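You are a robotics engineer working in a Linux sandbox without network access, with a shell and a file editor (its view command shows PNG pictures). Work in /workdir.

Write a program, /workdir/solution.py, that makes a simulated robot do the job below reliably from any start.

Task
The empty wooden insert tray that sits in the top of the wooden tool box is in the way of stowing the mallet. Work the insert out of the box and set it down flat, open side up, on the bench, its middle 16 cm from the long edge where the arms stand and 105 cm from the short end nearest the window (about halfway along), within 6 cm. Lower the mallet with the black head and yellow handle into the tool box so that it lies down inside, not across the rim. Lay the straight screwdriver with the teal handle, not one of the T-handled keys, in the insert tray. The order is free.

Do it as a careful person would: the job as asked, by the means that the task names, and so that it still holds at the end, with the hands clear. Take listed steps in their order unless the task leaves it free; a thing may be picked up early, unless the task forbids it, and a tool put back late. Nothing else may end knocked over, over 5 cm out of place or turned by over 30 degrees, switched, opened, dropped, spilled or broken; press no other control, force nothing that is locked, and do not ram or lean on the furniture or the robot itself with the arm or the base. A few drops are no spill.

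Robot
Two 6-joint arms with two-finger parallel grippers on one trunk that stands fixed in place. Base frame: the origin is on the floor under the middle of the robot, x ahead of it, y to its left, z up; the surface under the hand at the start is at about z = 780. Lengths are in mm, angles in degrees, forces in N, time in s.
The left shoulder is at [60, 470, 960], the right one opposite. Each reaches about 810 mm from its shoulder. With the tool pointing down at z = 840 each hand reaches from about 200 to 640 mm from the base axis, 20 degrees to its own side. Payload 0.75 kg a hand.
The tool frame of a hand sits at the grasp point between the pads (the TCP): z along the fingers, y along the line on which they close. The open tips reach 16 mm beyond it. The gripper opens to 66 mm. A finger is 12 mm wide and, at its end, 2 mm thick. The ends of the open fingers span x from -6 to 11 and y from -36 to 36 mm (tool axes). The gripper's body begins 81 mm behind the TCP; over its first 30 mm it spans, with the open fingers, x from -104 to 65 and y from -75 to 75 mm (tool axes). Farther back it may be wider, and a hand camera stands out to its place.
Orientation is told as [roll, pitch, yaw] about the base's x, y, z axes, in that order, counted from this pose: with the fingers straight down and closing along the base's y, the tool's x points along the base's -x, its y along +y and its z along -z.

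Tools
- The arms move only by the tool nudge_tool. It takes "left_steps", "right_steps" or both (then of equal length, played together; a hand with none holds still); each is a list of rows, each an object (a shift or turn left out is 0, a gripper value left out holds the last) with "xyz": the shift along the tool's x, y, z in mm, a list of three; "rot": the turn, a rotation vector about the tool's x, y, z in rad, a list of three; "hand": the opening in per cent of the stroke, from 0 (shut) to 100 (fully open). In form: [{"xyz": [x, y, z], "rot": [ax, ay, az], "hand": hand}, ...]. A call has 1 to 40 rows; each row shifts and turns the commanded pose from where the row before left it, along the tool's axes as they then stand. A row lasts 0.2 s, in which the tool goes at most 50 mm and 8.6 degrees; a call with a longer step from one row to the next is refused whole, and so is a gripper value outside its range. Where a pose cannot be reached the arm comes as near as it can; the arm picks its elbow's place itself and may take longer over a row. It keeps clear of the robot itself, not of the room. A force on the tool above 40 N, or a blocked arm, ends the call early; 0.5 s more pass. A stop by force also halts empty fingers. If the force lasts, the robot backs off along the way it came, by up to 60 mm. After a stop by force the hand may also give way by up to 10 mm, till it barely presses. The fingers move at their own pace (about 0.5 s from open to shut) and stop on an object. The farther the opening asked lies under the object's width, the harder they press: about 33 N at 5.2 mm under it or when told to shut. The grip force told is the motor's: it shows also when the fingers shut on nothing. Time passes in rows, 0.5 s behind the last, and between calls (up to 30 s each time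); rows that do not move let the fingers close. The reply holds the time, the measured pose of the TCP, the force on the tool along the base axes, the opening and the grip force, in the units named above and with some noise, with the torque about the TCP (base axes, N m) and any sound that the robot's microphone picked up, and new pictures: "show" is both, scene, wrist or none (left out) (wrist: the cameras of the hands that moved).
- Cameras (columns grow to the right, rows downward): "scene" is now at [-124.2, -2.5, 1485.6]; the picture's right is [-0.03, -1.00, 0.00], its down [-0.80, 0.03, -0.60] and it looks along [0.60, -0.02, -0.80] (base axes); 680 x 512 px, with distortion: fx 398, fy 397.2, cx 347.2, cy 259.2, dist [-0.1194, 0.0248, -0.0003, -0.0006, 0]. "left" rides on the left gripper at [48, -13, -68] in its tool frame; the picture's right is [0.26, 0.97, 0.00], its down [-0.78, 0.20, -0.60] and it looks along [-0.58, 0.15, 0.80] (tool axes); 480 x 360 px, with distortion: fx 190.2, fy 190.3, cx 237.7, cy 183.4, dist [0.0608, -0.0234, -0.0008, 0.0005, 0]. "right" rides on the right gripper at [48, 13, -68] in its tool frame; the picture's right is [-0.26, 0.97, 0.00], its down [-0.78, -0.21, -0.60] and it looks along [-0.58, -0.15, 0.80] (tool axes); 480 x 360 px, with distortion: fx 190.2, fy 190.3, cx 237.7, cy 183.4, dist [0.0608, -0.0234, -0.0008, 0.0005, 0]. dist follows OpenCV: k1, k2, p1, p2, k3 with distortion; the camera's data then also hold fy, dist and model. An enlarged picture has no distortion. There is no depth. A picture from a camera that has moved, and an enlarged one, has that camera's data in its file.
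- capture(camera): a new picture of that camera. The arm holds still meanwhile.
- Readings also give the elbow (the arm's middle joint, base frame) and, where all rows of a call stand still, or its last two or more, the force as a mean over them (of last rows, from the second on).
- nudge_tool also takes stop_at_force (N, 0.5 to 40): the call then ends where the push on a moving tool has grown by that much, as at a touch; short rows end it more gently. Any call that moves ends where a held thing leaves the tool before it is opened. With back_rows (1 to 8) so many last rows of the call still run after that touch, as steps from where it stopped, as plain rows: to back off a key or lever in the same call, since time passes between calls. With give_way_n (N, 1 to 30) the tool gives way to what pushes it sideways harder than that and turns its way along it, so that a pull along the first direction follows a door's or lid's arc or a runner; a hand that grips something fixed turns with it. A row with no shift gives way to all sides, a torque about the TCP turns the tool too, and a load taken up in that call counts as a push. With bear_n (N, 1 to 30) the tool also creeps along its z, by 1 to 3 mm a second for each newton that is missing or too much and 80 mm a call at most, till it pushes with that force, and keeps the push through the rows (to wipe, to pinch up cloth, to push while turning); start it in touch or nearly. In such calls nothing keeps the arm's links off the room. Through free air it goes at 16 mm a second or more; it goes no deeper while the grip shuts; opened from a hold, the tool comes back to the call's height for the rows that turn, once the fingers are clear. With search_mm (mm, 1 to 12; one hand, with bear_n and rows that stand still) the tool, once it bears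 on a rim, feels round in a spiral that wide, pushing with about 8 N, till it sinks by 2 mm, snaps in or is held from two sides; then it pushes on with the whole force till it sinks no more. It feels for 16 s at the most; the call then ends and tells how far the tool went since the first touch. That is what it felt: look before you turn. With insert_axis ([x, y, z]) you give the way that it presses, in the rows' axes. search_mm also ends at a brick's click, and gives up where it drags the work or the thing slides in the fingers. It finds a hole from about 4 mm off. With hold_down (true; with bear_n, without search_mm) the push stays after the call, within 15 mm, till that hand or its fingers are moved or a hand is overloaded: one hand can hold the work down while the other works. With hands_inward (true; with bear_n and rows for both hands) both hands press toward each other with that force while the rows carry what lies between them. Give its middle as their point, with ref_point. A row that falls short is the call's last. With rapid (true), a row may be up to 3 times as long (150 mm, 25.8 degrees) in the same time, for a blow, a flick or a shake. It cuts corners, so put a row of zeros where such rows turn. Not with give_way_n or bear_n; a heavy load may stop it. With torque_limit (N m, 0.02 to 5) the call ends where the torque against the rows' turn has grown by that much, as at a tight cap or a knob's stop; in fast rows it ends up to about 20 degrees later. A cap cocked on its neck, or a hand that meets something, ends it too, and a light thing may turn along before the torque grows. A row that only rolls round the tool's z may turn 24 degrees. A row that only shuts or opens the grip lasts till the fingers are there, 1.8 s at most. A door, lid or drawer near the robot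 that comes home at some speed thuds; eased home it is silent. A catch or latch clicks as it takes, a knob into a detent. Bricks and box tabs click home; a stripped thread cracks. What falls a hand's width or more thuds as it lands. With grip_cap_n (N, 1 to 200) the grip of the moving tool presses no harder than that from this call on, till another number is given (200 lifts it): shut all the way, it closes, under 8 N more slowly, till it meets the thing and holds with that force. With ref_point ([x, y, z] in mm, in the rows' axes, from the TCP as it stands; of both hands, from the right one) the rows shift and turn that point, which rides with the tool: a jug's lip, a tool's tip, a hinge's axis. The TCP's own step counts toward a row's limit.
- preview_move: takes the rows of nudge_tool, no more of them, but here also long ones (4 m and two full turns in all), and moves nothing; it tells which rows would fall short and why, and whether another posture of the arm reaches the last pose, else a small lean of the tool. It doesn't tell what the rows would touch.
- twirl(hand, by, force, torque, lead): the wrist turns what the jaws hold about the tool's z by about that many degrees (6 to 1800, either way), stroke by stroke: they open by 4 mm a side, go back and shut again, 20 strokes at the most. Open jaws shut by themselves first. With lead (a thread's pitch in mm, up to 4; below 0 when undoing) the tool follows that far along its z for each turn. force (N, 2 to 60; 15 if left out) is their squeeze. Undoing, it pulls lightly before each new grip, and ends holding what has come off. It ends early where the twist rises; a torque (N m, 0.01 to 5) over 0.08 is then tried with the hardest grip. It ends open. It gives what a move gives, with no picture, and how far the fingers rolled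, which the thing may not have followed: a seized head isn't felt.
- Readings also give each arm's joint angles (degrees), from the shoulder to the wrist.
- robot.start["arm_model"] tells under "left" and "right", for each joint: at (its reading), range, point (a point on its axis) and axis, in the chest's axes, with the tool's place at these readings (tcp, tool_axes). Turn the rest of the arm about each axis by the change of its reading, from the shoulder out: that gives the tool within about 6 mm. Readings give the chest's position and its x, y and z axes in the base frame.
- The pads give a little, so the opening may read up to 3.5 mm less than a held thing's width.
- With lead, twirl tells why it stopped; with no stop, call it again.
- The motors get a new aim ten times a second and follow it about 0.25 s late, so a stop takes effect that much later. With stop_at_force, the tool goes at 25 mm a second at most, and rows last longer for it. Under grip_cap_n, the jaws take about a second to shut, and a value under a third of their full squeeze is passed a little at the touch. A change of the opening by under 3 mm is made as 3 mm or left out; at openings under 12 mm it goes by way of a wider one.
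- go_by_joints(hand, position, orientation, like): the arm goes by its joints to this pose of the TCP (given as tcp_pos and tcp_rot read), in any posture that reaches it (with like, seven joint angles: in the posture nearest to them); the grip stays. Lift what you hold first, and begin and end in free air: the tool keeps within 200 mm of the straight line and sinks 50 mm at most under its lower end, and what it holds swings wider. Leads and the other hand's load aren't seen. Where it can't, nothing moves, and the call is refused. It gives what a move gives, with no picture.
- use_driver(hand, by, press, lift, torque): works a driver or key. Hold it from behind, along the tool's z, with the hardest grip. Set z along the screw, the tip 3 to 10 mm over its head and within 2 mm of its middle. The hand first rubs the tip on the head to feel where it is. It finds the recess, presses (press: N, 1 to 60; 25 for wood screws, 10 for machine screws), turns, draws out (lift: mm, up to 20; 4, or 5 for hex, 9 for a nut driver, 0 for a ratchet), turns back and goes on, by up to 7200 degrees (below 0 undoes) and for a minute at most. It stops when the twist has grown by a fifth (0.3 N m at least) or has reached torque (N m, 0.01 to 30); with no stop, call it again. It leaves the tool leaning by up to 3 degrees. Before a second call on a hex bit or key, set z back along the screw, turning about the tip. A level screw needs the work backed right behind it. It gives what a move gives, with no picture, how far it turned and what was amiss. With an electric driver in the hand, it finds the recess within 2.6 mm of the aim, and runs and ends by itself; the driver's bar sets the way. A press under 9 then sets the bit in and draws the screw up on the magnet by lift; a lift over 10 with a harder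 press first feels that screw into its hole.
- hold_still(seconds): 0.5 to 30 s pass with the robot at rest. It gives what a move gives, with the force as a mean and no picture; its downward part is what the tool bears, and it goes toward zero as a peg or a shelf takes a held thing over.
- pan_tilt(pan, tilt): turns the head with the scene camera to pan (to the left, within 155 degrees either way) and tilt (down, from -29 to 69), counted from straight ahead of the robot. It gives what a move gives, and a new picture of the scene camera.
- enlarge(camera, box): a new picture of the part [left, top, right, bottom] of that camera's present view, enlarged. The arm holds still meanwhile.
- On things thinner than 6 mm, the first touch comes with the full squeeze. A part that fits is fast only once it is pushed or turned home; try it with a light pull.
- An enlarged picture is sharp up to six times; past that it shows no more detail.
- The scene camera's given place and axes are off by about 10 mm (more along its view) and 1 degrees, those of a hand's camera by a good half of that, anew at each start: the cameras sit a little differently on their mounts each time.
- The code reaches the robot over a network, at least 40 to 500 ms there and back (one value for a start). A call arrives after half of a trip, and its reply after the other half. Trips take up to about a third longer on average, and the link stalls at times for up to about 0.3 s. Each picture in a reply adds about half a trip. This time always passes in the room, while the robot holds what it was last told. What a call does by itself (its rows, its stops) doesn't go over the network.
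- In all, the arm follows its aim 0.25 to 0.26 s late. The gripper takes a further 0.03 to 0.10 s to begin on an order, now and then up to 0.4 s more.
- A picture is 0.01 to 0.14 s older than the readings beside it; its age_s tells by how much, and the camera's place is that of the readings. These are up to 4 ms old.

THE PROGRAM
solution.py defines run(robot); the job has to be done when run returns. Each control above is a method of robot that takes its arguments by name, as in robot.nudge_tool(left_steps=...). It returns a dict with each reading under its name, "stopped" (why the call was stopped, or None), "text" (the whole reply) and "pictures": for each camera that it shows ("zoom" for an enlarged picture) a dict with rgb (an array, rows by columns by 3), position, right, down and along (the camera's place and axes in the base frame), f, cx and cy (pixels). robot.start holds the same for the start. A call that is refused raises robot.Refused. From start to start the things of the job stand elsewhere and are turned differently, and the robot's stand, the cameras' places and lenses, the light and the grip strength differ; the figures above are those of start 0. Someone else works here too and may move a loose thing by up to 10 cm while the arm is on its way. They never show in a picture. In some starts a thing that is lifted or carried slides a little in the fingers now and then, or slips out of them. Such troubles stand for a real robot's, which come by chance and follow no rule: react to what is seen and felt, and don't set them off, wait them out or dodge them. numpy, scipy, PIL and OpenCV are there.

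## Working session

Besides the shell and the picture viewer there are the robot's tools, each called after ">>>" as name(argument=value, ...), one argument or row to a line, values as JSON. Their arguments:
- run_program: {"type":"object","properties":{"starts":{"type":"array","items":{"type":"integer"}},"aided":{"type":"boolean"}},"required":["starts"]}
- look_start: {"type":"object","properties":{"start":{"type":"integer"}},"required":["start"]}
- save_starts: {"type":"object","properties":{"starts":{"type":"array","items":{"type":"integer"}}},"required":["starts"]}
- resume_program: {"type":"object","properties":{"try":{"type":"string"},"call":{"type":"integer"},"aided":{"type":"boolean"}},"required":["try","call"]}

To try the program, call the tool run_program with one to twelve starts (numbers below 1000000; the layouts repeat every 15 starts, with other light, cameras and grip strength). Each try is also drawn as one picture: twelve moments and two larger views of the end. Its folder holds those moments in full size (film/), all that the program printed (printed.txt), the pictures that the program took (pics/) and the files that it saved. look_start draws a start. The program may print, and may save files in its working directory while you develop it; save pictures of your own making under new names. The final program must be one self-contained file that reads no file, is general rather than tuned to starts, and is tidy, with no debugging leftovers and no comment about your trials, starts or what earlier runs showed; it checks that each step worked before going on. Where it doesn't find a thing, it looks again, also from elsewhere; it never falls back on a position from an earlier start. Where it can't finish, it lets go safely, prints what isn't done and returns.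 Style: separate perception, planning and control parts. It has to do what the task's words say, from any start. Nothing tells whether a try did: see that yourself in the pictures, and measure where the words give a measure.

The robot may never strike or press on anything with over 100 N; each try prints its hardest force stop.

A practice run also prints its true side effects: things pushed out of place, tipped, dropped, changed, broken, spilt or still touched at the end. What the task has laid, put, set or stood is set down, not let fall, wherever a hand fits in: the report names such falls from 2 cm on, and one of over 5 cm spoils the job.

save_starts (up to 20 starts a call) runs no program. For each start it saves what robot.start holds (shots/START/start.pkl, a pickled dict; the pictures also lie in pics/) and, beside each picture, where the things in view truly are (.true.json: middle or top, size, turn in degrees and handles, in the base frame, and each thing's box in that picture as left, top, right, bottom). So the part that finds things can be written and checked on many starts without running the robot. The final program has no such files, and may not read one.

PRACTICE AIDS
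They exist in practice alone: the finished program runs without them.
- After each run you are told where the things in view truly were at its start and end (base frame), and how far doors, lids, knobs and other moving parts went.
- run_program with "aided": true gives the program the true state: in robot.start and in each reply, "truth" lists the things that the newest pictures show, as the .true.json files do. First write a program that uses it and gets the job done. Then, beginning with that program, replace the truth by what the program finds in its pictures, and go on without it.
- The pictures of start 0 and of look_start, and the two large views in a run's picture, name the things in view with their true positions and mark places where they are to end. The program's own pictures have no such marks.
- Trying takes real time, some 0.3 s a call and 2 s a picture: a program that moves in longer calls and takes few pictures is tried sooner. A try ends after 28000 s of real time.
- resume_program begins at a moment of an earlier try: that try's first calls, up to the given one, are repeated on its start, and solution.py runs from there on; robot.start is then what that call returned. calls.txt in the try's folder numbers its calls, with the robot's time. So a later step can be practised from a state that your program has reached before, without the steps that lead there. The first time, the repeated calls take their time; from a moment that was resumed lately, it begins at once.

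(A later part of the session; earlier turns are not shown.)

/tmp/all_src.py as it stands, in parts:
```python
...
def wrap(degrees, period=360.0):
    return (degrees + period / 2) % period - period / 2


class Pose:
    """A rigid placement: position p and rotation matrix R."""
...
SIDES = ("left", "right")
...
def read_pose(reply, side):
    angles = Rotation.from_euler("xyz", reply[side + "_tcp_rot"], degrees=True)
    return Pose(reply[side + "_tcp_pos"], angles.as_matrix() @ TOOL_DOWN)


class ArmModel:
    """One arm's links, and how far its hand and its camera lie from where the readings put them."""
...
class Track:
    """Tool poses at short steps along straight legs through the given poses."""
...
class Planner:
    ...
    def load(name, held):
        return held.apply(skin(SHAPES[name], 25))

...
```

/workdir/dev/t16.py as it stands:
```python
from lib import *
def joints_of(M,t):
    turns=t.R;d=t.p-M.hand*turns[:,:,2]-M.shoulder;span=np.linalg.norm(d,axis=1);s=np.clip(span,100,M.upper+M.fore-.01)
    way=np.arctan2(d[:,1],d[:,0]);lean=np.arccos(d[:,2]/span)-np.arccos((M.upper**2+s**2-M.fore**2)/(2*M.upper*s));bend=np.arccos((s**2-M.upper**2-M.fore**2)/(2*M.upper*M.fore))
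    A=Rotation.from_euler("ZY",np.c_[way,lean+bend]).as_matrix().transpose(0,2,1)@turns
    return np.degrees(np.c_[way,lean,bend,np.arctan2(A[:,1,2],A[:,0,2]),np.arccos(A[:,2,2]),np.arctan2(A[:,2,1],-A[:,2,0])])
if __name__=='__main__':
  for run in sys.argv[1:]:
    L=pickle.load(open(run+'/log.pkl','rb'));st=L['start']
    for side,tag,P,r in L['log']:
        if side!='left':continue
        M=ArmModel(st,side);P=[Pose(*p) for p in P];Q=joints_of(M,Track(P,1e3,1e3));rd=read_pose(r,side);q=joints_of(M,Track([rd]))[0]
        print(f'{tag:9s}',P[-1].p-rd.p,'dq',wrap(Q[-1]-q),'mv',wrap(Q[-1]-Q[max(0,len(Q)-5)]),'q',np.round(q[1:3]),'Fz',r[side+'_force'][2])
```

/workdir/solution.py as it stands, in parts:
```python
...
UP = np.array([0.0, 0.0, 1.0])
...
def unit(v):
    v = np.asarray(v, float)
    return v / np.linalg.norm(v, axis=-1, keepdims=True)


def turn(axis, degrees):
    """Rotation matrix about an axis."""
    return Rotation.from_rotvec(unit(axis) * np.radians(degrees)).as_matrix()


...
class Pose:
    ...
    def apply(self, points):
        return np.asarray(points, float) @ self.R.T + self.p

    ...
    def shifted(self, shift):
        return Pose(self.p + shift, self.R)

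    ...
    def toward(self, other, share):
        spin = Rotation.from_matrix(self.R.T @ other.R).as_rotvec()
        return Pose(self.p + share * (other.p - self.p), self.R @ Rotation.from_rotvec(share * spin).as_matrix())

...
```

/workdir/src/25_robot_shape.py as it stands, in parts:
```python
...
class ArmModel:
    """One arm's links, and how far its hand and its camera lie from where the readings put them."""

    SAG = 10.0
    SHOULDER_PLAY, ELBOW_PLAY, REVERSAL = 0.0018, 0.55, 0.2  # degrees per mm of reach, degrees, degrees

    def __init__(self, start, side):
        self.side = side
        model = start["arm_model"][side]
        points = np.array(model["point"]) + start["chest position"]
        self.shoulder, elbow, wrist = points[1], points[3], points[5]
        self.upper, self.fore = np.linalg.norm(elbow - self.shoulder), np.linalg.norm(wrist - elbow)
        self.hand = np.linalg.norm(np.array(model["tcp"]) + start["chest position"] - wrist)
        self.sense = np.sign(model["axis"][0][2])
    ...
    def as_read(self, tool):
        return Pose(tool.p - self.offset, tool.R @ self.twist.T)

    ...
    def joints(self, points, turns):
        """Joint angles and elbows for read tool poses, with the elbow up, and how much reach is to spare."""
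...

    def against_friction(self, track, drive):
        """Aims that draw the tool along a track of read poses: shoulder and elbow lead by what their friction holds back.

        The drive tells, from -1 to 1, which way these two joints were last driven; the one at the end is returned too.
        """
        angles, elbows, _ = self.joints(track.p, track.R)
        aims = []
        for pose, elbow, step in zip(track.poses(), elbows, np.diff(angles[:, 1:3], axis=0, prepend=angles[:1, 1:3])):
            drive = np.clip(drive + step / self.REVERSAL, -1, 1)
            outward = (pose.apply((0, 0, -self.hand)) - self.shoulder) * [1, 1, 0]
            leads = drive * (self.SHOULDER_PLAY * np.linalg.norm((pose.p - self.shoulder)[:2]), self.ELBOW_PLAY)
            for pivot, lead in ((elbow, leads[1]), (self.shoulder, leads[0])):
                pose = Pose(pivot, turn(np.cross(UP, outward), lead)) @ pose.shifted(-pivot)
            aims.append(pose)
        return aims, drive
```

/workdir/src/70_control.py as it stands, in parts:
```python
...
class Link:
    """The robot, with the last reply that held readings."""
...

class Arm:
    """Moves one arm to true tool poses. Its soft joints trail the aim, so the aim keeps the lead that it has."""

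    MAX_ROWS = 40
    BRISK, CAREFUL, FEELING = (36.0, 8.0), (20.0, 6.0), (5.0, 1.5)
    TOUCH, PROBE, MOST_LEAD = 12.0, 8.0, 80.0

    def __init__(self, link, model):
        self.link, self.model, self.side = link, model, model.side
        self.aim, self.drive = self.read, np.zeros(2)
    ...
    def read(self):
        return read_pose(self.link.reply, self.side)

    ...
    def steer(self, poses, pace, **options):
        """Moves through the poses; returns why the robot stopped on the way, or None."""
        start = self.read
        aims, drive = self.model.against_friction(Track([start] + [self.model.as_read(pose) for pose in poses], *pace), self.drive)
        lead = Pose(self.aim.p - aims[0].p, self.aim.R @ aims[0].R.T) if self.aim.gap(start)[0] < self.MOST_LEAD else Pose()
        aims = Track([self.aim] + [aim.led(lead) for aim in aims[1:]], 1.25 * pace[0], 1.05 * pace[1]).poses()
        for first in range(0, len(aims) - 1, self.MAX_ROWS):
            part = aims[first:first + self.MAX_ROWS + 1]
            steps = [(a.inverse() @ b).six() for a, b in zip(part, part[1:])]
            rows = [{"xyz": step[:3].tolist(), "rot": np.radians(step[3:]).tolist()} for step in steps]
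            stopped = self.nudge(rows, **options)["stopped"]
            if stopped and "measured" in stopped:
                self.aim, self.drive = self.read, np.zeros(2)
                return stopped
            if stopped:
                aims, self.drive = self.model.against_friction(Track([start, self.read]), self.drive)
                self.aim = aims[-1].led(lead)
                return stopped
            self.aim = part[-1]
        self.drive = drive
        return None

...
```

```bash
cd /workdir && cat > dev/t19.py <<'E'
from t16 import *
np.set_printoptions(precision=2)
def geo(M,rd):
    q=np.radians(joints_of(M,Track([rd]))[0]);way,lean,bend=q[:3]
    side=np.array([-np.sin(way),np.cos(way),0]);f=lambda a:np.array([np.sin(a)*np.cos(way),np.sin(a)*np.sin(way),np.cos(a)])
    el=M.shoulder+M.upper*f(lean);wr=el+M.fore*f(lean+bend);return side,el,wr,f(lean+bend),np.degrees(q)
if __name__=='__main__':
 for run in sys.argv[1:]:
  L=pickle.load(open(run+'/log.pkl','rb'));st=L['start']
  for S in SIDES:
    rows=[]
    for side,tag,P,r in L['log']:
        if side!=S:continue
        if tag=='guard':break
        M=ArmModel(st,side);P=[Pose(*p) for p in P];Q=joints_of(M,Track(P,1e3,1e3));rd=read_pose(r,side)
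        ax,el,wr,fa,q=geo(M,rd);F=np.array(r[side+'_force'])
        tau=[-ax@np.cross((wr-p)/1000,F) for p in (M.shoulder,el)]
        rows.append((wrap(Q[-1]-q)[1:3],tau,wrap(Q[-1]-Q[max(0,len(Q)-5)])[1:3],q[1:3]))
        if tag[:2] in('ou','in') and run[-1]=='1':print(tag,q[1:3],np.array(tau),rows[-1][0],F)
    dq,tau,mv,q=map(np.array,zip(*rows))
    for j in range(2):
        A=np.c_[tau[:,j],np.ones(len(tau))];c=np.linalg.lstsq(A,dq[:,j],rcond=None)[0];res=dq[:,j]-A@c
        big=np.abs(mv[:,j])>3;sg=np.sign(mv[big,j]);B=np.c_[sg,np.ones(len(sg))];d=np.linalg.lstsq(B,tau[big,j],rcond=None)[0]
        print(run,S,f'j{j} deg/Nm {c[0]:.2f} off {c[1]:.2f} res {res.std():.2f} | fric Nm {d[0]:.2f} bias {d[1]:.2f} res {(tau[big,j]-B@d).std():.2f}')
E
python dev/t19.py runs/010_start{1,3}
```

```text
out60/5 [32.59 54.77] [ 1.3  -2.97] [ 0.52 -1.14] [-23.6   0.  -11. ]
in60/5 [25.92 71.75] [-3.64  2.1 ] [-1.79  0.07] [22.8  0.3  4. ]
out60/20 [32.41 55.37] [ 1.97 -2.38] [ 0.7  -1.75] [-22.4  -0.3  -8.8]
in60/20 [26.19 71.62] [-3.33  2.18] [-2.06  0.2 ] [22.2  0.   4.3]
out45/5 [35.67 48.5 ] [ 1.94 -2.37] [ 0.74 -1.55] [-24.9  -0.4 -10.5]
in45/5 [28.32 66.98] [-3.04  2.27] [-1.72 -0.15] [22.7 -0.6  5.5]
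out45/20 [35.19 49.36] [ 2.06 -2.24] [ 1.22 -2.42] [-24.1  -0.4  -9.8]
in45/20 [28.42 66.76] [-3.39  2.3 ] [-1.82  0.07] [24.1  0.2  5.5]
out32/5 [38.72 42.36] [ 2.25 -2.17] [ 0.96 -2.03] [-27.9  -0.8 -11.7]
in32/5 [30.54 62.49] [-3.74  1.92] [-1.67 -0.27] [24.5  0.1  5.1]
out32/20 [39.03 41.92] [ 1.91 -2.12] [ 0.65 -1.59] [-26.1   0.3 -11.3]
in32/20 [30.68 62.  ] [-3.8   1.87] [-1.81  0.22] [24.6  0.1  5.1]
out22/5 [41.87 36.05] [ 1.88 -2.1 ] [ 0.73 -1.63] [-29.6   0.5 -13.5]
in22/5 [32.3  58.78] [-3.54  2.13] [-1.58 -0.32] [26.1  1.   6.6]
out22/20 [41.31 36.79] [ 1.95 -1.9 ] [ 1.29 -2.37] [-27.6  -0.1 -12.3]
in22/20 [32.06 58.8 ] [-3.6   1.91] [-1.33 -0.34] [25.   0.4  6. ]
runs/010_start1 left j0 deg/Nm 0.43 off -0.07 res 0.29 | fric Nm 2.47 bias -0.71 res 0.45
runs/010_start1 left j1 deg/Nm 0.28 off -0.48 res 0.45 | fric Nm 2.29 bias -0.17 res 0.30
runs/010_start1 right j0 deg/Nm 0.39 off -0.01 res 0.34 | fric Nm 2.15 bias -0.65 res 0.60
runs/010_start1 right j1 deg/Nm 0.24 off 0.04 res 0.27 | fric Nm 2.05 bias -0.21 res 0.29
runs/010_start3 left j0 deg/Nm 0.46 off -0.18 res 0.50 | fric Nm 2.19 bias -0.67 res 0.41
runs/010_start3 left j1 deg/Nm 0.26 off -0.11 res 0.57 | fric Nm 1.86 bias -0.13 res 0.30
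runs/010_start3 right j0 deg/Nm 0.35 off 0.01 res 0.31 | fric Nm 2.17 bias -0.59 res 0.56
runs/010_start3 right j1 deg/Nm 0.22 off -0.11 res 0.26 | fric Nm 2.28 bias -0.27 res 0.20
```

```bash
cd /workdir && python - <<'E'
p='src/25_robot_shape.py';s=open(p).read()
i=s.index('    def against_friction')
s=s[:i]+'''    def swung(self, pose, shoulder, elbow):
        """A read tool pose with the shoulder leant and the elbow bent further by those angles."""
        axis = np.cross(UP, pose.apply((0, 0, -self.hand)) - self.shoulder)
        for pivot, angle in ((self.joints(pose.p[None], pose.R[None])[1][0], elbow), (self.shoulder, shoulder)):
            pose = Pose(pivot, turn(axis, angle)) @ pose.shifted(-pivot)
        return pose


'''
s=s.replace("    SHOULDER_PLAY, ELBOW_PLAY, REVERSAL = 0.0018, 0.55, 0.2  # degrees per mm of reach, degrees, degrees\n","")
open(p,'w').write(s)

p='src/70_control.py';s=open(p).read()
s=s.replace('''class Arm:
''','''SHOULDER_PLAY, ELBOW_PLAY = 0.0018, 0.55  # degrees that friction holds back: per mm of reach, and in all
REVERSAL, TURN_STEP, STRETCHED = 0.2, 1.2, 65.0


def against_friction(model, track, drive):
    """Aims that draw the tool along a track of read poses: shoulder and elbow lead by what their friction holds back.

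    The drive tells, from -1 to 1, which way these two joints were last driven; the one at the end is returned too.
    Their friction adds up to a false force when a stretched arm draws in, so there they take turns.
    """
    def aim(pose, drive):
        return model.swung(pose, drive[0] * SHOULDER_PLAY * np.linalg.norm((pose.p - model.shoulder)[:2]), drive[1] * ELBOW_PLAY)

    angles, _, spare = model.joints(track.p, track.R)
    poses = track.poses()
    aims = [aim(poses[0], drive)]
    for before, pose, (lean, bend), stretched in zip(poses, poses[1:], np.diff(angles[:, 1:3], axis=0), spare < STRETCHED):
        if stretched and lean < 0 < bend:
            count = int(np.ceil(-lean / TURN_STEP))
            for share in np.arange(count) / count:
                old, new = before.toward(pose, share), before.toward(pose, share + 1 / count)
                raised = Pose(model.swung(old, lean / count, 0.0).p, old.R)
                aims += [aim(old, (0.3, -0.5)), aim(raised, (-1, -0.5)), aim(raised, (0.3, -0.5)), aim(new, (0.3, 1))]
            drive = np.array([0.3, 1.0])
        else:
            drive = np.clip(drive + np.array([lean, bend]) / REVERSAL, -1, 1)
            aims.append(aim(pose, drive))
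    return aims, drive


class Arm:
''')
s=s.replace("self.model.against_friction(Track([start] + [self.model.as_read(pose) for pose in poses], *pace), self.drive)","against_friction(self.model, Track([start] + [self.model.as_read(pose) for pose in poses], *pace), self.drive)")
s=s.replace("self.model.against_friction(Track([start, self.read]), self.drive)","against_friction(self.model, Track([start, self.read]), self.drive)")
open(p,'w').write(s)
E
python - <<'E'
import pickle,pprint
L=pickle.load(open('/workdir/runs/009_start1/log.pkl','rb'));st=L['start']
small={k:v for k,v in st.items() if k not in('truth','text','pictures')};small['pictures']={c:{k:(list(map(float,v)) if hasattr(v,'__len__') else v) for k,v in st['pictures'][c].items() if k in('right','down','along','position')} for c in st['pictures']}
open('/workdir/dev/exp_lift.py','w').write('''
ST=%r
def run(robot):
    link=Link(robot);M=ArmModel(ST,'right');arm=Arm(link,M);home=arm.read;arm.aim=home.shifted((5,0,3));arm.drive=np.array([1.,-1])
    inward=unit((M.shoulder-home.p)*[1,1,0])
    def go(shift,pace,tag):
        st=arm.steer([home.shifted(shift)],pace);rd=arm.read;d=rd.p-home.p;r=link.reply
        print(tag,(st or '')[:17],f"t {r['time']:.0f} in {d@inward:.0f} up {d[2]:.0f} lead {(arm.aim.p-rd.p)@inward:.0f},{(arm.aim.p-rd.p)[2]:.0f} sp {606-np.linalg.norm(rd.apply((0,0,-200))-M.shoulder):.0f} F {-np.array(r['right_force'])@inward:.0f},{r['right_force'][2]:.0f}")
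    C=Arm.CAREFUL
    for k in range(2):
        go(40*UP,C,'lift');go(40*UP,C,'lift2')
        go(70*UP+80*inward,C,'in');go(70*UP+80*inward,C,'in2');go(40*UP+10*inward,C,'out');go(0*UP,C,'down')
    go(40*UP+50*inward,C,'diag');go(0*UP,C,'down')
'''%small)
E
cat src/*.py dev/exp_lift.py > solution.py
```

```text
(no output)
```

>>> resume_program(
  try="009_start1",
  call=100,
)

```text
start 1: the program ran to its end; ended at 202 s after 15 calls; force stops 5, the hardest at 40 N; side effects: mallet is still touched; picture: runs/013_start1/film.png
truly, at the start (base frame, mm): tool tray middle [390.0, 69.0, 942.0], turned -90.0 degrees; stone workbench top [850.0, 340.0, 780.0], turned -90.0 degrees; rubber mallet middle [711.0, -275.0, 809.0], turned -140.0 degrees; wooden tool box middle [397.0, -20.0, 869.0], turned -90.0 degrees; teal screwdriver middle [588.0, 289.0, 789.0], turned 91.0 degrees; tool tray top [390.0, 69.0, 934.0], turned -90.0 degrees; adjustable spanner middle [309.0, -85.0, 798.0], turned -89.0 degrees; long T-handle hex key middle [374.0, 50.0, 795.0], turned -96.0 degrees; 13 mm spanner middle [444.0, 34.0, 794.0], turned -78.0 degrees; long red screwdriver middle [485.0, -78.0, 800.0], turned -91.0 degrees
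truly, at the end (base frame, mm): tool tray middle [398.0, 328.0, 794.0], turned -90.0 degrees; stone workbench top [850.0, 340.0, 780.0], turned -90.0 degrees; rubber mallet middle [712.0, -274.0, 809.0], turned -138.0 degrees; wooden tool box middle [397.0, -20.0, 869.0], turned -90.0 degrees; teal screwdriver middle [588.0, 289.0, 789.0], turned 91.0 degrees; tool tray top [398.0, 328.0, 786.0], turned -90.0 degrees; spark plug middle [597.0, -568.0, 790.0], turned -107.0 degrees; spark plug middle [558.0, -558.0, 791.0], turned -78.0 degrees; steel parts tray middle [590.0, -590.0, 791.0], turned -86.0 degrees; long red screwdriver middle [485.0, -78.0, 800.0], turned -91.0 degrees; long T-spanner middle [752.0, 36.0, 796.0], turned 16.0 degrees; 4.5 mm T-handle hex key middle [716.0, 18.0, 785.0], turned -80.0 degrees; 3 mm T-handle hex key middle [764.0, 2.0, 787.0], turned -117.0 degrees; small screwdriver middle [645.0, 99.0, 786.0], turned 162.0 degrees; 13 mm spanner middle [444.0, 34.0, 794.0], turned -78.0 degrees; clutch rotor middle [475.0, 725.0, 840.0], turned to -0.0 degrees (shut 0.0, open 360.0)
truly, parts that move: clutch rotor turns from 0 (shut) to 360 (open) degrees: -0 at the start, -0 to -0 on the way, -0 at the end; primer bulb slides from 0 (shut) to 6 (open) mm: -0 at the start, -0 to -0 on the way, -0 at the end
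lift  t 162 in 7 up 10 lead -17,57 sp 30 F 14,-19
lift2  t 163 in -1 up 26 lead -15,72 sp 27 F 28,-22
in stopped in row 2  t 164 in 0 up 23 lead 0,0 sp 27 F -15,-4
in2 stopped in row 18 t 168 in 16 up 3 lead 0,0 sp 35 F -9,-1
out  t 173 in 21 up 1 lead -8,32 sp 42 F 37,-14
down  t 174 in -6 up 28 lead -4,1 sp 35 F -27,-1
lift  t 175 in -2 up 37 lead -4,9 sp 31 F -26,-6
lift2  t 176 in -3 up 51 lead -3,11 sp 26 F -5,-4
in stopped in row 22 t 181 in 19 up 18 lead 0,0 sp 38 F -19,-3
in2 stopped in row 21 t 186 in 40 up 0 lead 0,0 sp 52 F -14,-3
out  t 187 in 12 up 34 lead -6,21 sp 41 F -11,-8
down  t 189 in 5 up -0 lead -6,-3 sp 37 F -27,3
diag stopped in row 11 t 200 in 52 up 2 lead 0,0 sp 73 F -23,-1
down  t 202 in -1 up -1 lead 1,-8 sp 32 F -29,3
```

```bash
cd /workdir && wc -l src/*.py && cat src/00_head.py src/10_geometry.py src/20_things.py src/25_robot_shape.py
```

```text
   18 src/00_head.py
  170 src/10_geometry.py
   95 src/20_things.py
  109 src/25_robot_shape.py
  167 src/30_camera.py
  119 src/32_cases.py
  158 src/34_tools.py
  193 src/36_observer.py
  138 src/50_kinematics.py
  237 src/60_grasps.py
  143 src/70_control.py
  353 src/80_job.py
 1900 total
"""Clears the insert tray out of the tool box, stows the mallet in the box and lays the screwdriver in the tray.

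The file goes from models of the things and the robot over perception, planning and control to the job itself.
Lengths are in mm and angles in degrees; poses are in the base frame unless told otherwise.
"""

import contextlib
import copy
import itertools
from dataclasses import dataclass, replace
from functools import cached_property

import cv2
import numpy as np
from scipy.sparse.csgraph import dijkstra
from scipy.spatial.transform import Rotation


# ----------------------------------------------------------------------------
# Geometry
# ----------------------------------------------------------------------------

UP = np.array([0.0, 0.0, 1.0])
TOOL_DOWN = np.diag([-1.0, 1.0, -1.0])


def unit(v):
    v = np.asarray(v, float)
    return v / np.linalg.norm(v, axis=-1, keepdims=True)


def turn(axis, degrees):
    """Rotation matrix about an axis."""
    return Rotation.from_rotvec(unit(axis) * np.radians(degrees)).as_matrix()


def heading(v):
    """Direction of a vector seen from above, in degrees."""
    return float(np.degrees(np.arctan2(v[1], v[0])))


def direction(degrees):
    return np.array([np.cos(np.radians(degrees)), np.sin(np.radians(degrees)), 0.0])


def wrap(degrees, period=360.0):
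    return (degrees + period / 2) % period - period / 2


class Pose:
    """A rigid placement: position p and rotation matrix R."""

    def __init__(self, p=(0, 0, 0), R=None):
        self.p = np.array(p, float)
        self.R = np.eye(3) if R is None else np.array(R, float)

    @staticmethod
    def flat(x, y, z, yaw):
        return Pose((x, y, z), turn(UP, yaw))

    @staticmethod
    def small(six):
        """From a shift in mm and a rotation vector in degrees."""
        return Pose(six[:3], Rotation.from_rotvec(np.radians(six[3:6])).as_matrix())

    def __matmul__(self, other):
        return Pose(self.R @ other.p + self.p, self.R @ other.R)

    def __repr__(self):
        rpy = Rotation.from_matrix(self.R).as_euler("xyz", degrees=True)
        return f"{np.round(self.p, 1).tolist()} {np.round(rpy, 1).tolist()}"

    def six(self):
        return np.r_[self.p, Rotation.from_matrix(self.R).as_rotvec(degrees=True)]

    def inverse(self):
        return Pose(-self.R.T @ self.p, self.R.T)

    def apply(self, points):
        return np.asarray(points, float) @ self.R.T + self.p

    def local(self, points):
        return (np.asarray(points, float) - self.p) @ self.R

    def shifted(self, shift):
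        return Pose(self.p + shift, self.R)

    def led(self, step):
        """Shifted and turned about its own origin, along the outer axes."""
        return Pose(self.p + step.p, step.R @ self.R)

    def toward(self, other, share):
        spin = Rotation.from_matrix(self.R.T @ other.R).as_rotvec()
        return Pose(self.p + share * (other.p - self.p), self.R @ Rotation.from_rotvec(share * spin).as_matrix())

    def gap(self, other):
        """Distance in mm and angle in degrees to another pose."""
        cosine = np.clip((np.trace(self.R.T @ other.R) - 1) / 2, -1, 1)
        return float(np.linalg.norm(other.p - self.p)), float(np.degrees(np.arccos(cosine)))

    @property
    def yaw(self):
        return heading(self.R[:, 0])

    @property
    def tilt(self):
        return float(np.degrees(np.arccos(np.clip(self.R[2, 2], -1, 1))))


class Block:
    """A cuboid between two corners given in a frame."""

    def __init__(self, low, high, frame=None):
        self.low, self.high = np.minimum(low, high).astype(float), np.maximum(low, high).astype(float)
        self.frame = frame or Pose()

    def placed(self, pose):
        return Block(self.low, self.high, pose @ self.frame)

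    def grown(self, margin):
        return Block(self.low - margin, self.high + margin, self.frame)

    def distance(self, points):
        """Signed distance of points from the surface."""
        q = self.frame.local(points)
        d = np.maximum(self.low - q, q - self.high)
        return np.linalg.norm(np.maximum(d, 0), axis=-1) + np.minimum(d.max(axis=-1), 0)

    def entry(self, eye, rays):
        """How many times its length each ray from the eye goes before it meets the block."""
        origin, rays = self.frame.local(eye), rays @ self.frame.R
        rays = np.where(np.abs(rays) < 1e-9, 1e-9, rays)
        a, b = (self.low - origin) / rays, (self.high - origin) / rays
        near, far = np.minimum(a, b), np.maximum(a, b)
        enter = np.maximum(np.maximum(near[..., 0], near[..., 1]), near[..., 2])
        leave = np.minimum(np.minimum(far[..., 0], far[..., 1]), far[..., 2])
        return np.where((enter < leave) & (leave > 0), enter, np.inf)

    def skin(self, step):
        """Points spread over the surface."""
        axes = [np.linspace(a, b, int(np.ceil((b - a) / step)) + 1) for a, b in zip(self.low, self.high)]
        grid = np.stack(np.meshgrid(*axes, indexing="ij"), -1).reshape(-1, 3)
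        outer = (np.isclose(grid, self.low) | np.isclose(grid, self.high)).any(axis=1)
        return self.frame.apply(grid[outer])


def bar(a, b, radius):
    """A block of square section from point a to point b."""
    along = unit(b - a)
    side = unit(np.cross(UP if abs(along[2]) < 0.99 else [1.0, 0, 0], along))
    frame = Pose(a, np.column_stack([along, side, np.cross(along, side)]))
    return Block((0, -radius, -radius), (np.linalg.norm(b - a), radius, radius), frame)


def placed(blocks, pose):
    return [block.placed(pose) for block in blocks]


def first_entry(blocks, eye, rays):
    out = np.full(rays.shape[:-1], np.inf)
    for block in blocks:
        out = np.minimum(out, block.entry(eye, rays))
    return out


def outline(half_x, half_y, z):
    """The four sides of a level rectangle, as pairs of points."""
    c = [(half_x, half_y, z), (-half_x, half_y, z), (-half_x, -half_y, z), (half_x, -half_y, z)]
    return [(c[i], c[(i + 1) % 4]) for i in range(4)]


def uprights(half_x, half_y, low, high):
    return [((sx * half_x, sy * half_y, low), (sx * half_x, sy * half_y, high)) for sx in (-1, 1) for sy in (-1, 1)]


def open_case(half_x, half_y, height, wall, floor):
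    """Floor and four walls of an open case that stands on its frame's origin."""
    blocks = [Block((-half_x, -half_y, 0), (half_x, half_y, floor))]
    for s in (-1, 1):
        blocks.append(Block((s * half_x, -half_y, 0), (s * (half_x - wall), half_y, height)))
        blocks.append(Block((-half_x, s * half_y, 0), (half_x, s * (half_y - wall), height)))
    return blocks


def skin(blocks, step):
    return np.concatenate([block.skin(step) for block in blocks])


# ----------------------------------------------------------------------------
# What the things look like (mm, each in its own frame)
# ----------------------------------------------------------------------------

BENCH_Z = 780.0
BENCH_SIZE, BENCH_SLAB = (1200.0, 2100.0), 42.0
BENCH_EDGES = [edge for z in (0.0, -BENCH_SLAB) for edge in outline(BENCH_SIZE[0] / 2, BENCH_SIZE[1] / 2, z)]
GOAL_FROM_EDGE, GOAL_FROM_END, GOAL_TOLERANCE = 160.0, 1050.0, 60.0

BOX_HALF, BOX_HEIGHT, BOX_WALL, BOX_FLOOR = (125.0, 200.0), 178.0, 11.0, 10.0
BOX_INNER = (BOX_HALF[0] - BOX_WALL, BOX_HALF[1] - BOX_WALL)
LEDGE_TOP, LEDGE_SIZE = 148.0, 10.0
BOX_BLOCKS = open_case(*BOX_HALF, BOX_HEIGHT, BOX_WALL, BOX_FLOOR) + [
    Block((s * BOX_INNER[0], -BOX_INNER[1], LEDGE_TOP - LEDGE_SIZE), (s * (BOX_INNER[0] - LEDGE_SIZE), BOX_INNER[1], LEDGE_TOP))
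    for s in (-1, 1)]
BOX_INSIDE_EDGES = outline(*BOX_INNER, BOX_FLOOR) + [
    ((s * x, -BOX_INNER[1], z), (s * x, BOX_INNER[1], z)) for s in (-1, 1)
    for x, z in ((BOX_INNER[0], LEDGE_TOP), (BOX_INNER[0] - LEDGE_SIZE, LEDGE_TOP - LEDGE_SIZE))]
BOX_EDGES = (outline(*BOX_HALF, BOX_HEIGHT) + outline(*BOX_INNER, BOX_HEIGHT) + outline(*BOX_HALF, 0.0)
             + uprights(*BOX_HALF, 0.0, BOX_HEIGHT) + BOX_INSIDE_EDGES)

TRAY_HALF, TRAY_HEIGHT, TRAY_WALL = (112.0, 98.0), 28.0, 6.0
TRAY_INNER = (TRAY_HALF[0] - TRAY_WALL, TRAY_HALF[1] - TRAY_WALL)
TRAY_BLOCKS = open_case(*TRAY_HALF, TRAY_HEIGHT, TRAY_WALL, TRAY_WALL)
TRAY_EDGES = (outline(*TRAY_HALF, TRAY_HEIGHT) + outline(*TRAY_INNER, TRAY_HEIGHT)
              + outline(*TRAY_INNER, TRAY_WALL) + outline(*TRAY_HALF, 0.0))

# Mallet: origin in the middle of the head, x along the handle. Handle parts are (from, to, radius).
HEAD_RADIUS, HEAD_HALF = 29.0, 50.5
SHAFT, GRIP, CAP = (29.0, 188.0, 11.5), (188.0, 273.0, 15.5), (273.0, 290.0, 14.0)
MALLET_DROOP = 3.0
MALLET_BLOCKS = [Block((-HEAD_RADIUS, -HEAD_HALF, -12), (HEAD_RADIUS, HEAD_HALF, 12), Pose(R=turn([0, 1, 0], a)))
                 for a in (0, 45, 90, 135)] + [Block((a, -r, -r), (b, r, r)) for a, b, r in (SHAFT, GRIP, CAP)]

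# Screwdriver: origin in the middle of the handle, x toward the tip.
HANDLE, BLADE = (-35.0, 35.0, 9.0), (35.0, 120.0, 2.3)
DRIVER_BLOCKS = [Block((a, -r, -r), (b, r, r)) for a, b, r in (HANDLE, BLADE)]


def lying_mallet(x, y, yaw, floor=BENCH_Z):
    return Pose((x, y, floor + HEAD_RADIUS), turn(UP, yaw) @ turn([0, 1, 0], MALLET_DROOP))


def lying_driver(x, y, yaw, floor=BENCH_Z):
    return Pose.flat(x, y, floor + HANDLE[2], yaw)


SHAPES = {"box": BOX_BLOCKS, "tray": TRAY_BLOCKS, "mallet": MALLET_BLOCKS, "screwdriver": DRIVER_BLOCKS}
TOOL_ENDS = {"mallet": [(0, -HEAD_HALF, 0), (0, HEAD_HALF, 0), (-HEAD_RADIUS, 0, 0), (CAP[1], 0, 0)],
             "screwdriver": [(HANDLE[0], 0, 0), (BLADE[1], 0, 0)]}


class Scene:
    """Where the things are, as far as known."""

    def __init__(self):
        self.poses = {}
        self.bench = None

    def others(self, name):
        """The poses of all but that thing and what would be carried along with it."""
        along = {name, "screwdriver"} if name == "tray" and self.lies_in("screwdriver", "tray") else {name}
        return {other: pose for other, pose in self.poses.items() if other not in along}

    def blocks(self, left_out=None):
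        return [block for name, pose in self.others(left_out).items() for block in placed(SHAPES[name], pose)]

    def holds(self, case, points, slack=0.0):
        """Whether all the points lie over the inside of the box or the tray."""
        inner = np.array(BOX_INNER if case == "box" else TRAY_INNER)
        return case in self.poses and bool((np.abs(self.poses[case].local(points)[..., :2]) < inner + slack).all())

    def floor_under(self, point):
        """The height of the topmost floor at a place."""
        if self.holds("tray", point):
            return self.poses["tray"].p[2] + TRAY_WALL
        return BENCH_Z + BOX_FLOOR * self.holds("box", point)

    def lies_in(self, name, case):
        """Whether a tool lies wholly inside the box or the tray, below its rim."""
        if name not in self.poses or case not in self.poses:
            return False
        ends = self.poses[name].apply(TOOL_ENDS[name])
        heights = self.poses[case].local(ends)[:, 2]
        return self.holds(case, ends, 8.0) and 0 < heights.min() and heights.max() < (BOX_HEIGHT if case == "box" else TRAY_HEIGHT)

    @property
    def tray_seated(self):
        return "tray" in self.poses and self.holds("box", self.poses["tray"].p)

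    @property
    def tray_goal(self):
        return self.bench.apply((GOAL_FROM_EDGE, GOAL_FROM_END, 0.0))


# ----------------------------------------------------------------------------
# What the robot looks like (its hand in the tool frame, its stand in the base frame)
# ----------------------------------------------------------------------------

SIDES = ("left", "right")
TIP, STROKE = 17.0, 66.0
PALM_BLOCKS = [Block((-28, -75, -116), (26, 75, -81)), Block((-104, -26, -140), (-28, 26, -84)),
               Block((42, -24, -88), (65, 24, -67)), Block((-36, -36, -215), (36, 36, -116))]
STAND_BLOCKS = [Block((-200, -640, 700), (182, 640, 838))] + [
    Block((-30, s * 385, 838), (145, s * 555, 985)) for s in (-1, 1)]


def finger_blocks(opening):
    steps = ((TIP, 2, -4, 10, 7), (2, -14, -8, 15, 14), (-14, -32, -11, 20, 23), (-32, -81, -18, 30, 42))
    return [Block((x0, s * opening / 2, z0), (x1, s * (opening / 2 + thick), z1))
            for s in (-1, 1) for z0, z1, x0, x1, thick in steps]


def fingertips(opening):
    return np.array([(x, s * (opening / 2 + 1), TIP) for x in (-3, 9) for s in (-1, 1)])


def finger_edges(side, opening):
    """The fingers' outline as the camera on that hand sees it."""
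    near, y, end = (-1 if side == "left" else 1), opening / 2 + 1.2, 20.7
    edges = [((8.2, near * (y - 2.5), end), (13.2, near * (y + 8.7), -5)), ((8.2, -near * y, end), (14, -near * y, -5))]
    for s in (-1, 1):
        edges += [((8.2, s * y, end), (-2.8, s * y, end)), ((-2.8, s * y, end), (-10, s * y, -20))]
    return edges


def read_pose(reply, side):
    angles = Rotation.from_euler("xyz", reply[side + "_tcp_rot"], degrees=True)
    return Pose(reply[side + "_tcp_pos"], angles.as_matrix() @ TOOL_DOWN)


class ArmModel:
    """One arm's links, and how far its hand and its camera lie from where the readings put them."""

    SAG = 10.0

    def __init__(self, start, side):
        self.side = side
        model = start["arm_model"][side]
        points = np.array(model["point"]) + start["chest position"]
        self.shoulder, elbow, wrist = points[1], points[3], points[5]
        self.upper, self.fore = np.linalg.norm(elbow - self.shoulder), np.linalg.norm(wrist - elbow)
        self.hand = np.linalg.norm(np.array(model["tcp"]) + start["chest position"] - wrist)
        self.sense = np.sign(model["axis"][0][2])
        self.limits = np.array(model["range"])[[0, 1, 3, 4, 5, 6]]
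        self.crook = np.radians(model["at"][3]) - np.arccos(unit(elbow - self.shoulder) @ unit(wrist - elbow))
        self.offset, self.twist = np.zeros(3), np.eye(3)
        self.camera = read_pose(start, side).inverse() @ told_pose(start["pictures"][side])

    def tool(self, reply):
        read = read_pose(reply, self.side)
        return Pose(read.p + self.offset, read.R @ self.twist)

    def opening(self, reply):
        return reply[self.side + "_gripper_width"]

    def as_read(self, tool):
        return Pose(tool.p - self.offset, tool.R @ self.twist.T)

    def correct(self, reply, tool):
        """Takes note that the tool truly had this pose at those readings."""
        read = read_pose(reply, self.side)
        self.offset, self.twist = tool.p - read.p, read.R.T @ tool.R

    def fingers(self, reply):
        return placed(finger_blocks(self.opening(reply)), self.tool(reply))

    def links(self, reply):
        tool, elbow = self.tool(reply), np.array(reply[self.side + "_elbow"])
        wrist = tool.apply((0, 0, -self.hand))
        return placed(PALM_BLOCKS, tool) + [bar(self.shoulder, elbow, 60), Block(elbow - 75, elbow + 75),
                                            bar(elbow, wrist, 28), bar(wrist + 0.4 * (elbow - wrist), wrist, 42)]

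    def joints(self, points, turns):
        """Joint angles and elbows for read tool poses, with the elbow up, and how much reach is to spare."""
        d = points - self.hand * turns[:, :, 2] - self.shoulder
        span = np.linalg.norm(d, axis=1)
        longest = self.upper + self.fore
        s = np.clip(span, 100, longest - 0.01)
        way = np.arctan2(d[:, 1], d[:, 0])
        lean = np.arccos(d[:, 2] / span) - np.arccos((self.upper ** 2 + s ** 2 - self.fore ** 2) / (2 * self.upper * s))
        bend = np.arccos((s ** 2 - self.upper ** 2 - self.fore ** 2) / (2 * self.upper * self.fore))
        elbows = self.shoulder + self.upper * np.c_[np.sin(lean) * np.cos(way), np.sin(lean) * np.sin(way), np.cos(lean)]
        M = Rotation.from_euler("ZY", np.c_[way, lean + bend]).as_matrix().transpose(0, 2, 1) @ turns
        angles = np.degrees(np.c_[self.sense * way, lean - self.crook, bend + self.crook,
                                  self.sense * np.unwrap(np.arctan2(M[:, 1, 2], M[:, 0, 2])),
                                  np.arccos(np.clip(M[:, 2, 2], -1, 1)),
                                  self.sense * np.unwrap(np.arctan2(M[:, 2, 1], -M[:, 2, 0]))])
        return angles, elbows, np.minimum(longest - span, np.hypot(d[:, 0], d[:, 1]) - 100)

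    def posture(self, track):
        """Elbows, wrists, spare reach (mm) and spare joint travel (degrees) along a track."""
        angles, elbows, spare = self.joints(track.p - self.offset + self.SAG * UP, track.R @ self.twist.T)
        travel = np.minimum(angles - self.limits[:, 0], self.limits[:, 1] - angles).min(axis=1)
        return elbows, track.p - self.hand * track.R[:, :, 2], spare, np.minimum(travel, angles[:, 4] - 12)

    def swung(self, pose, shoulder, elbow):
        """A read tool pose with the shoulder leant and the elbow bent further by those angles."""
        axis = np.cross(UP, pose.apply((0, 0, -self.hand)) - self.shoulder)
        for pivot, angle in ((self.joints(pose.p[None], pose.R[None])[1][0], elbow), (self.shoulder, shoulder)):
            pose = Pose(pivot, turn(axis, angle)) @ pose.shifted(-pivot)
        return pose
```

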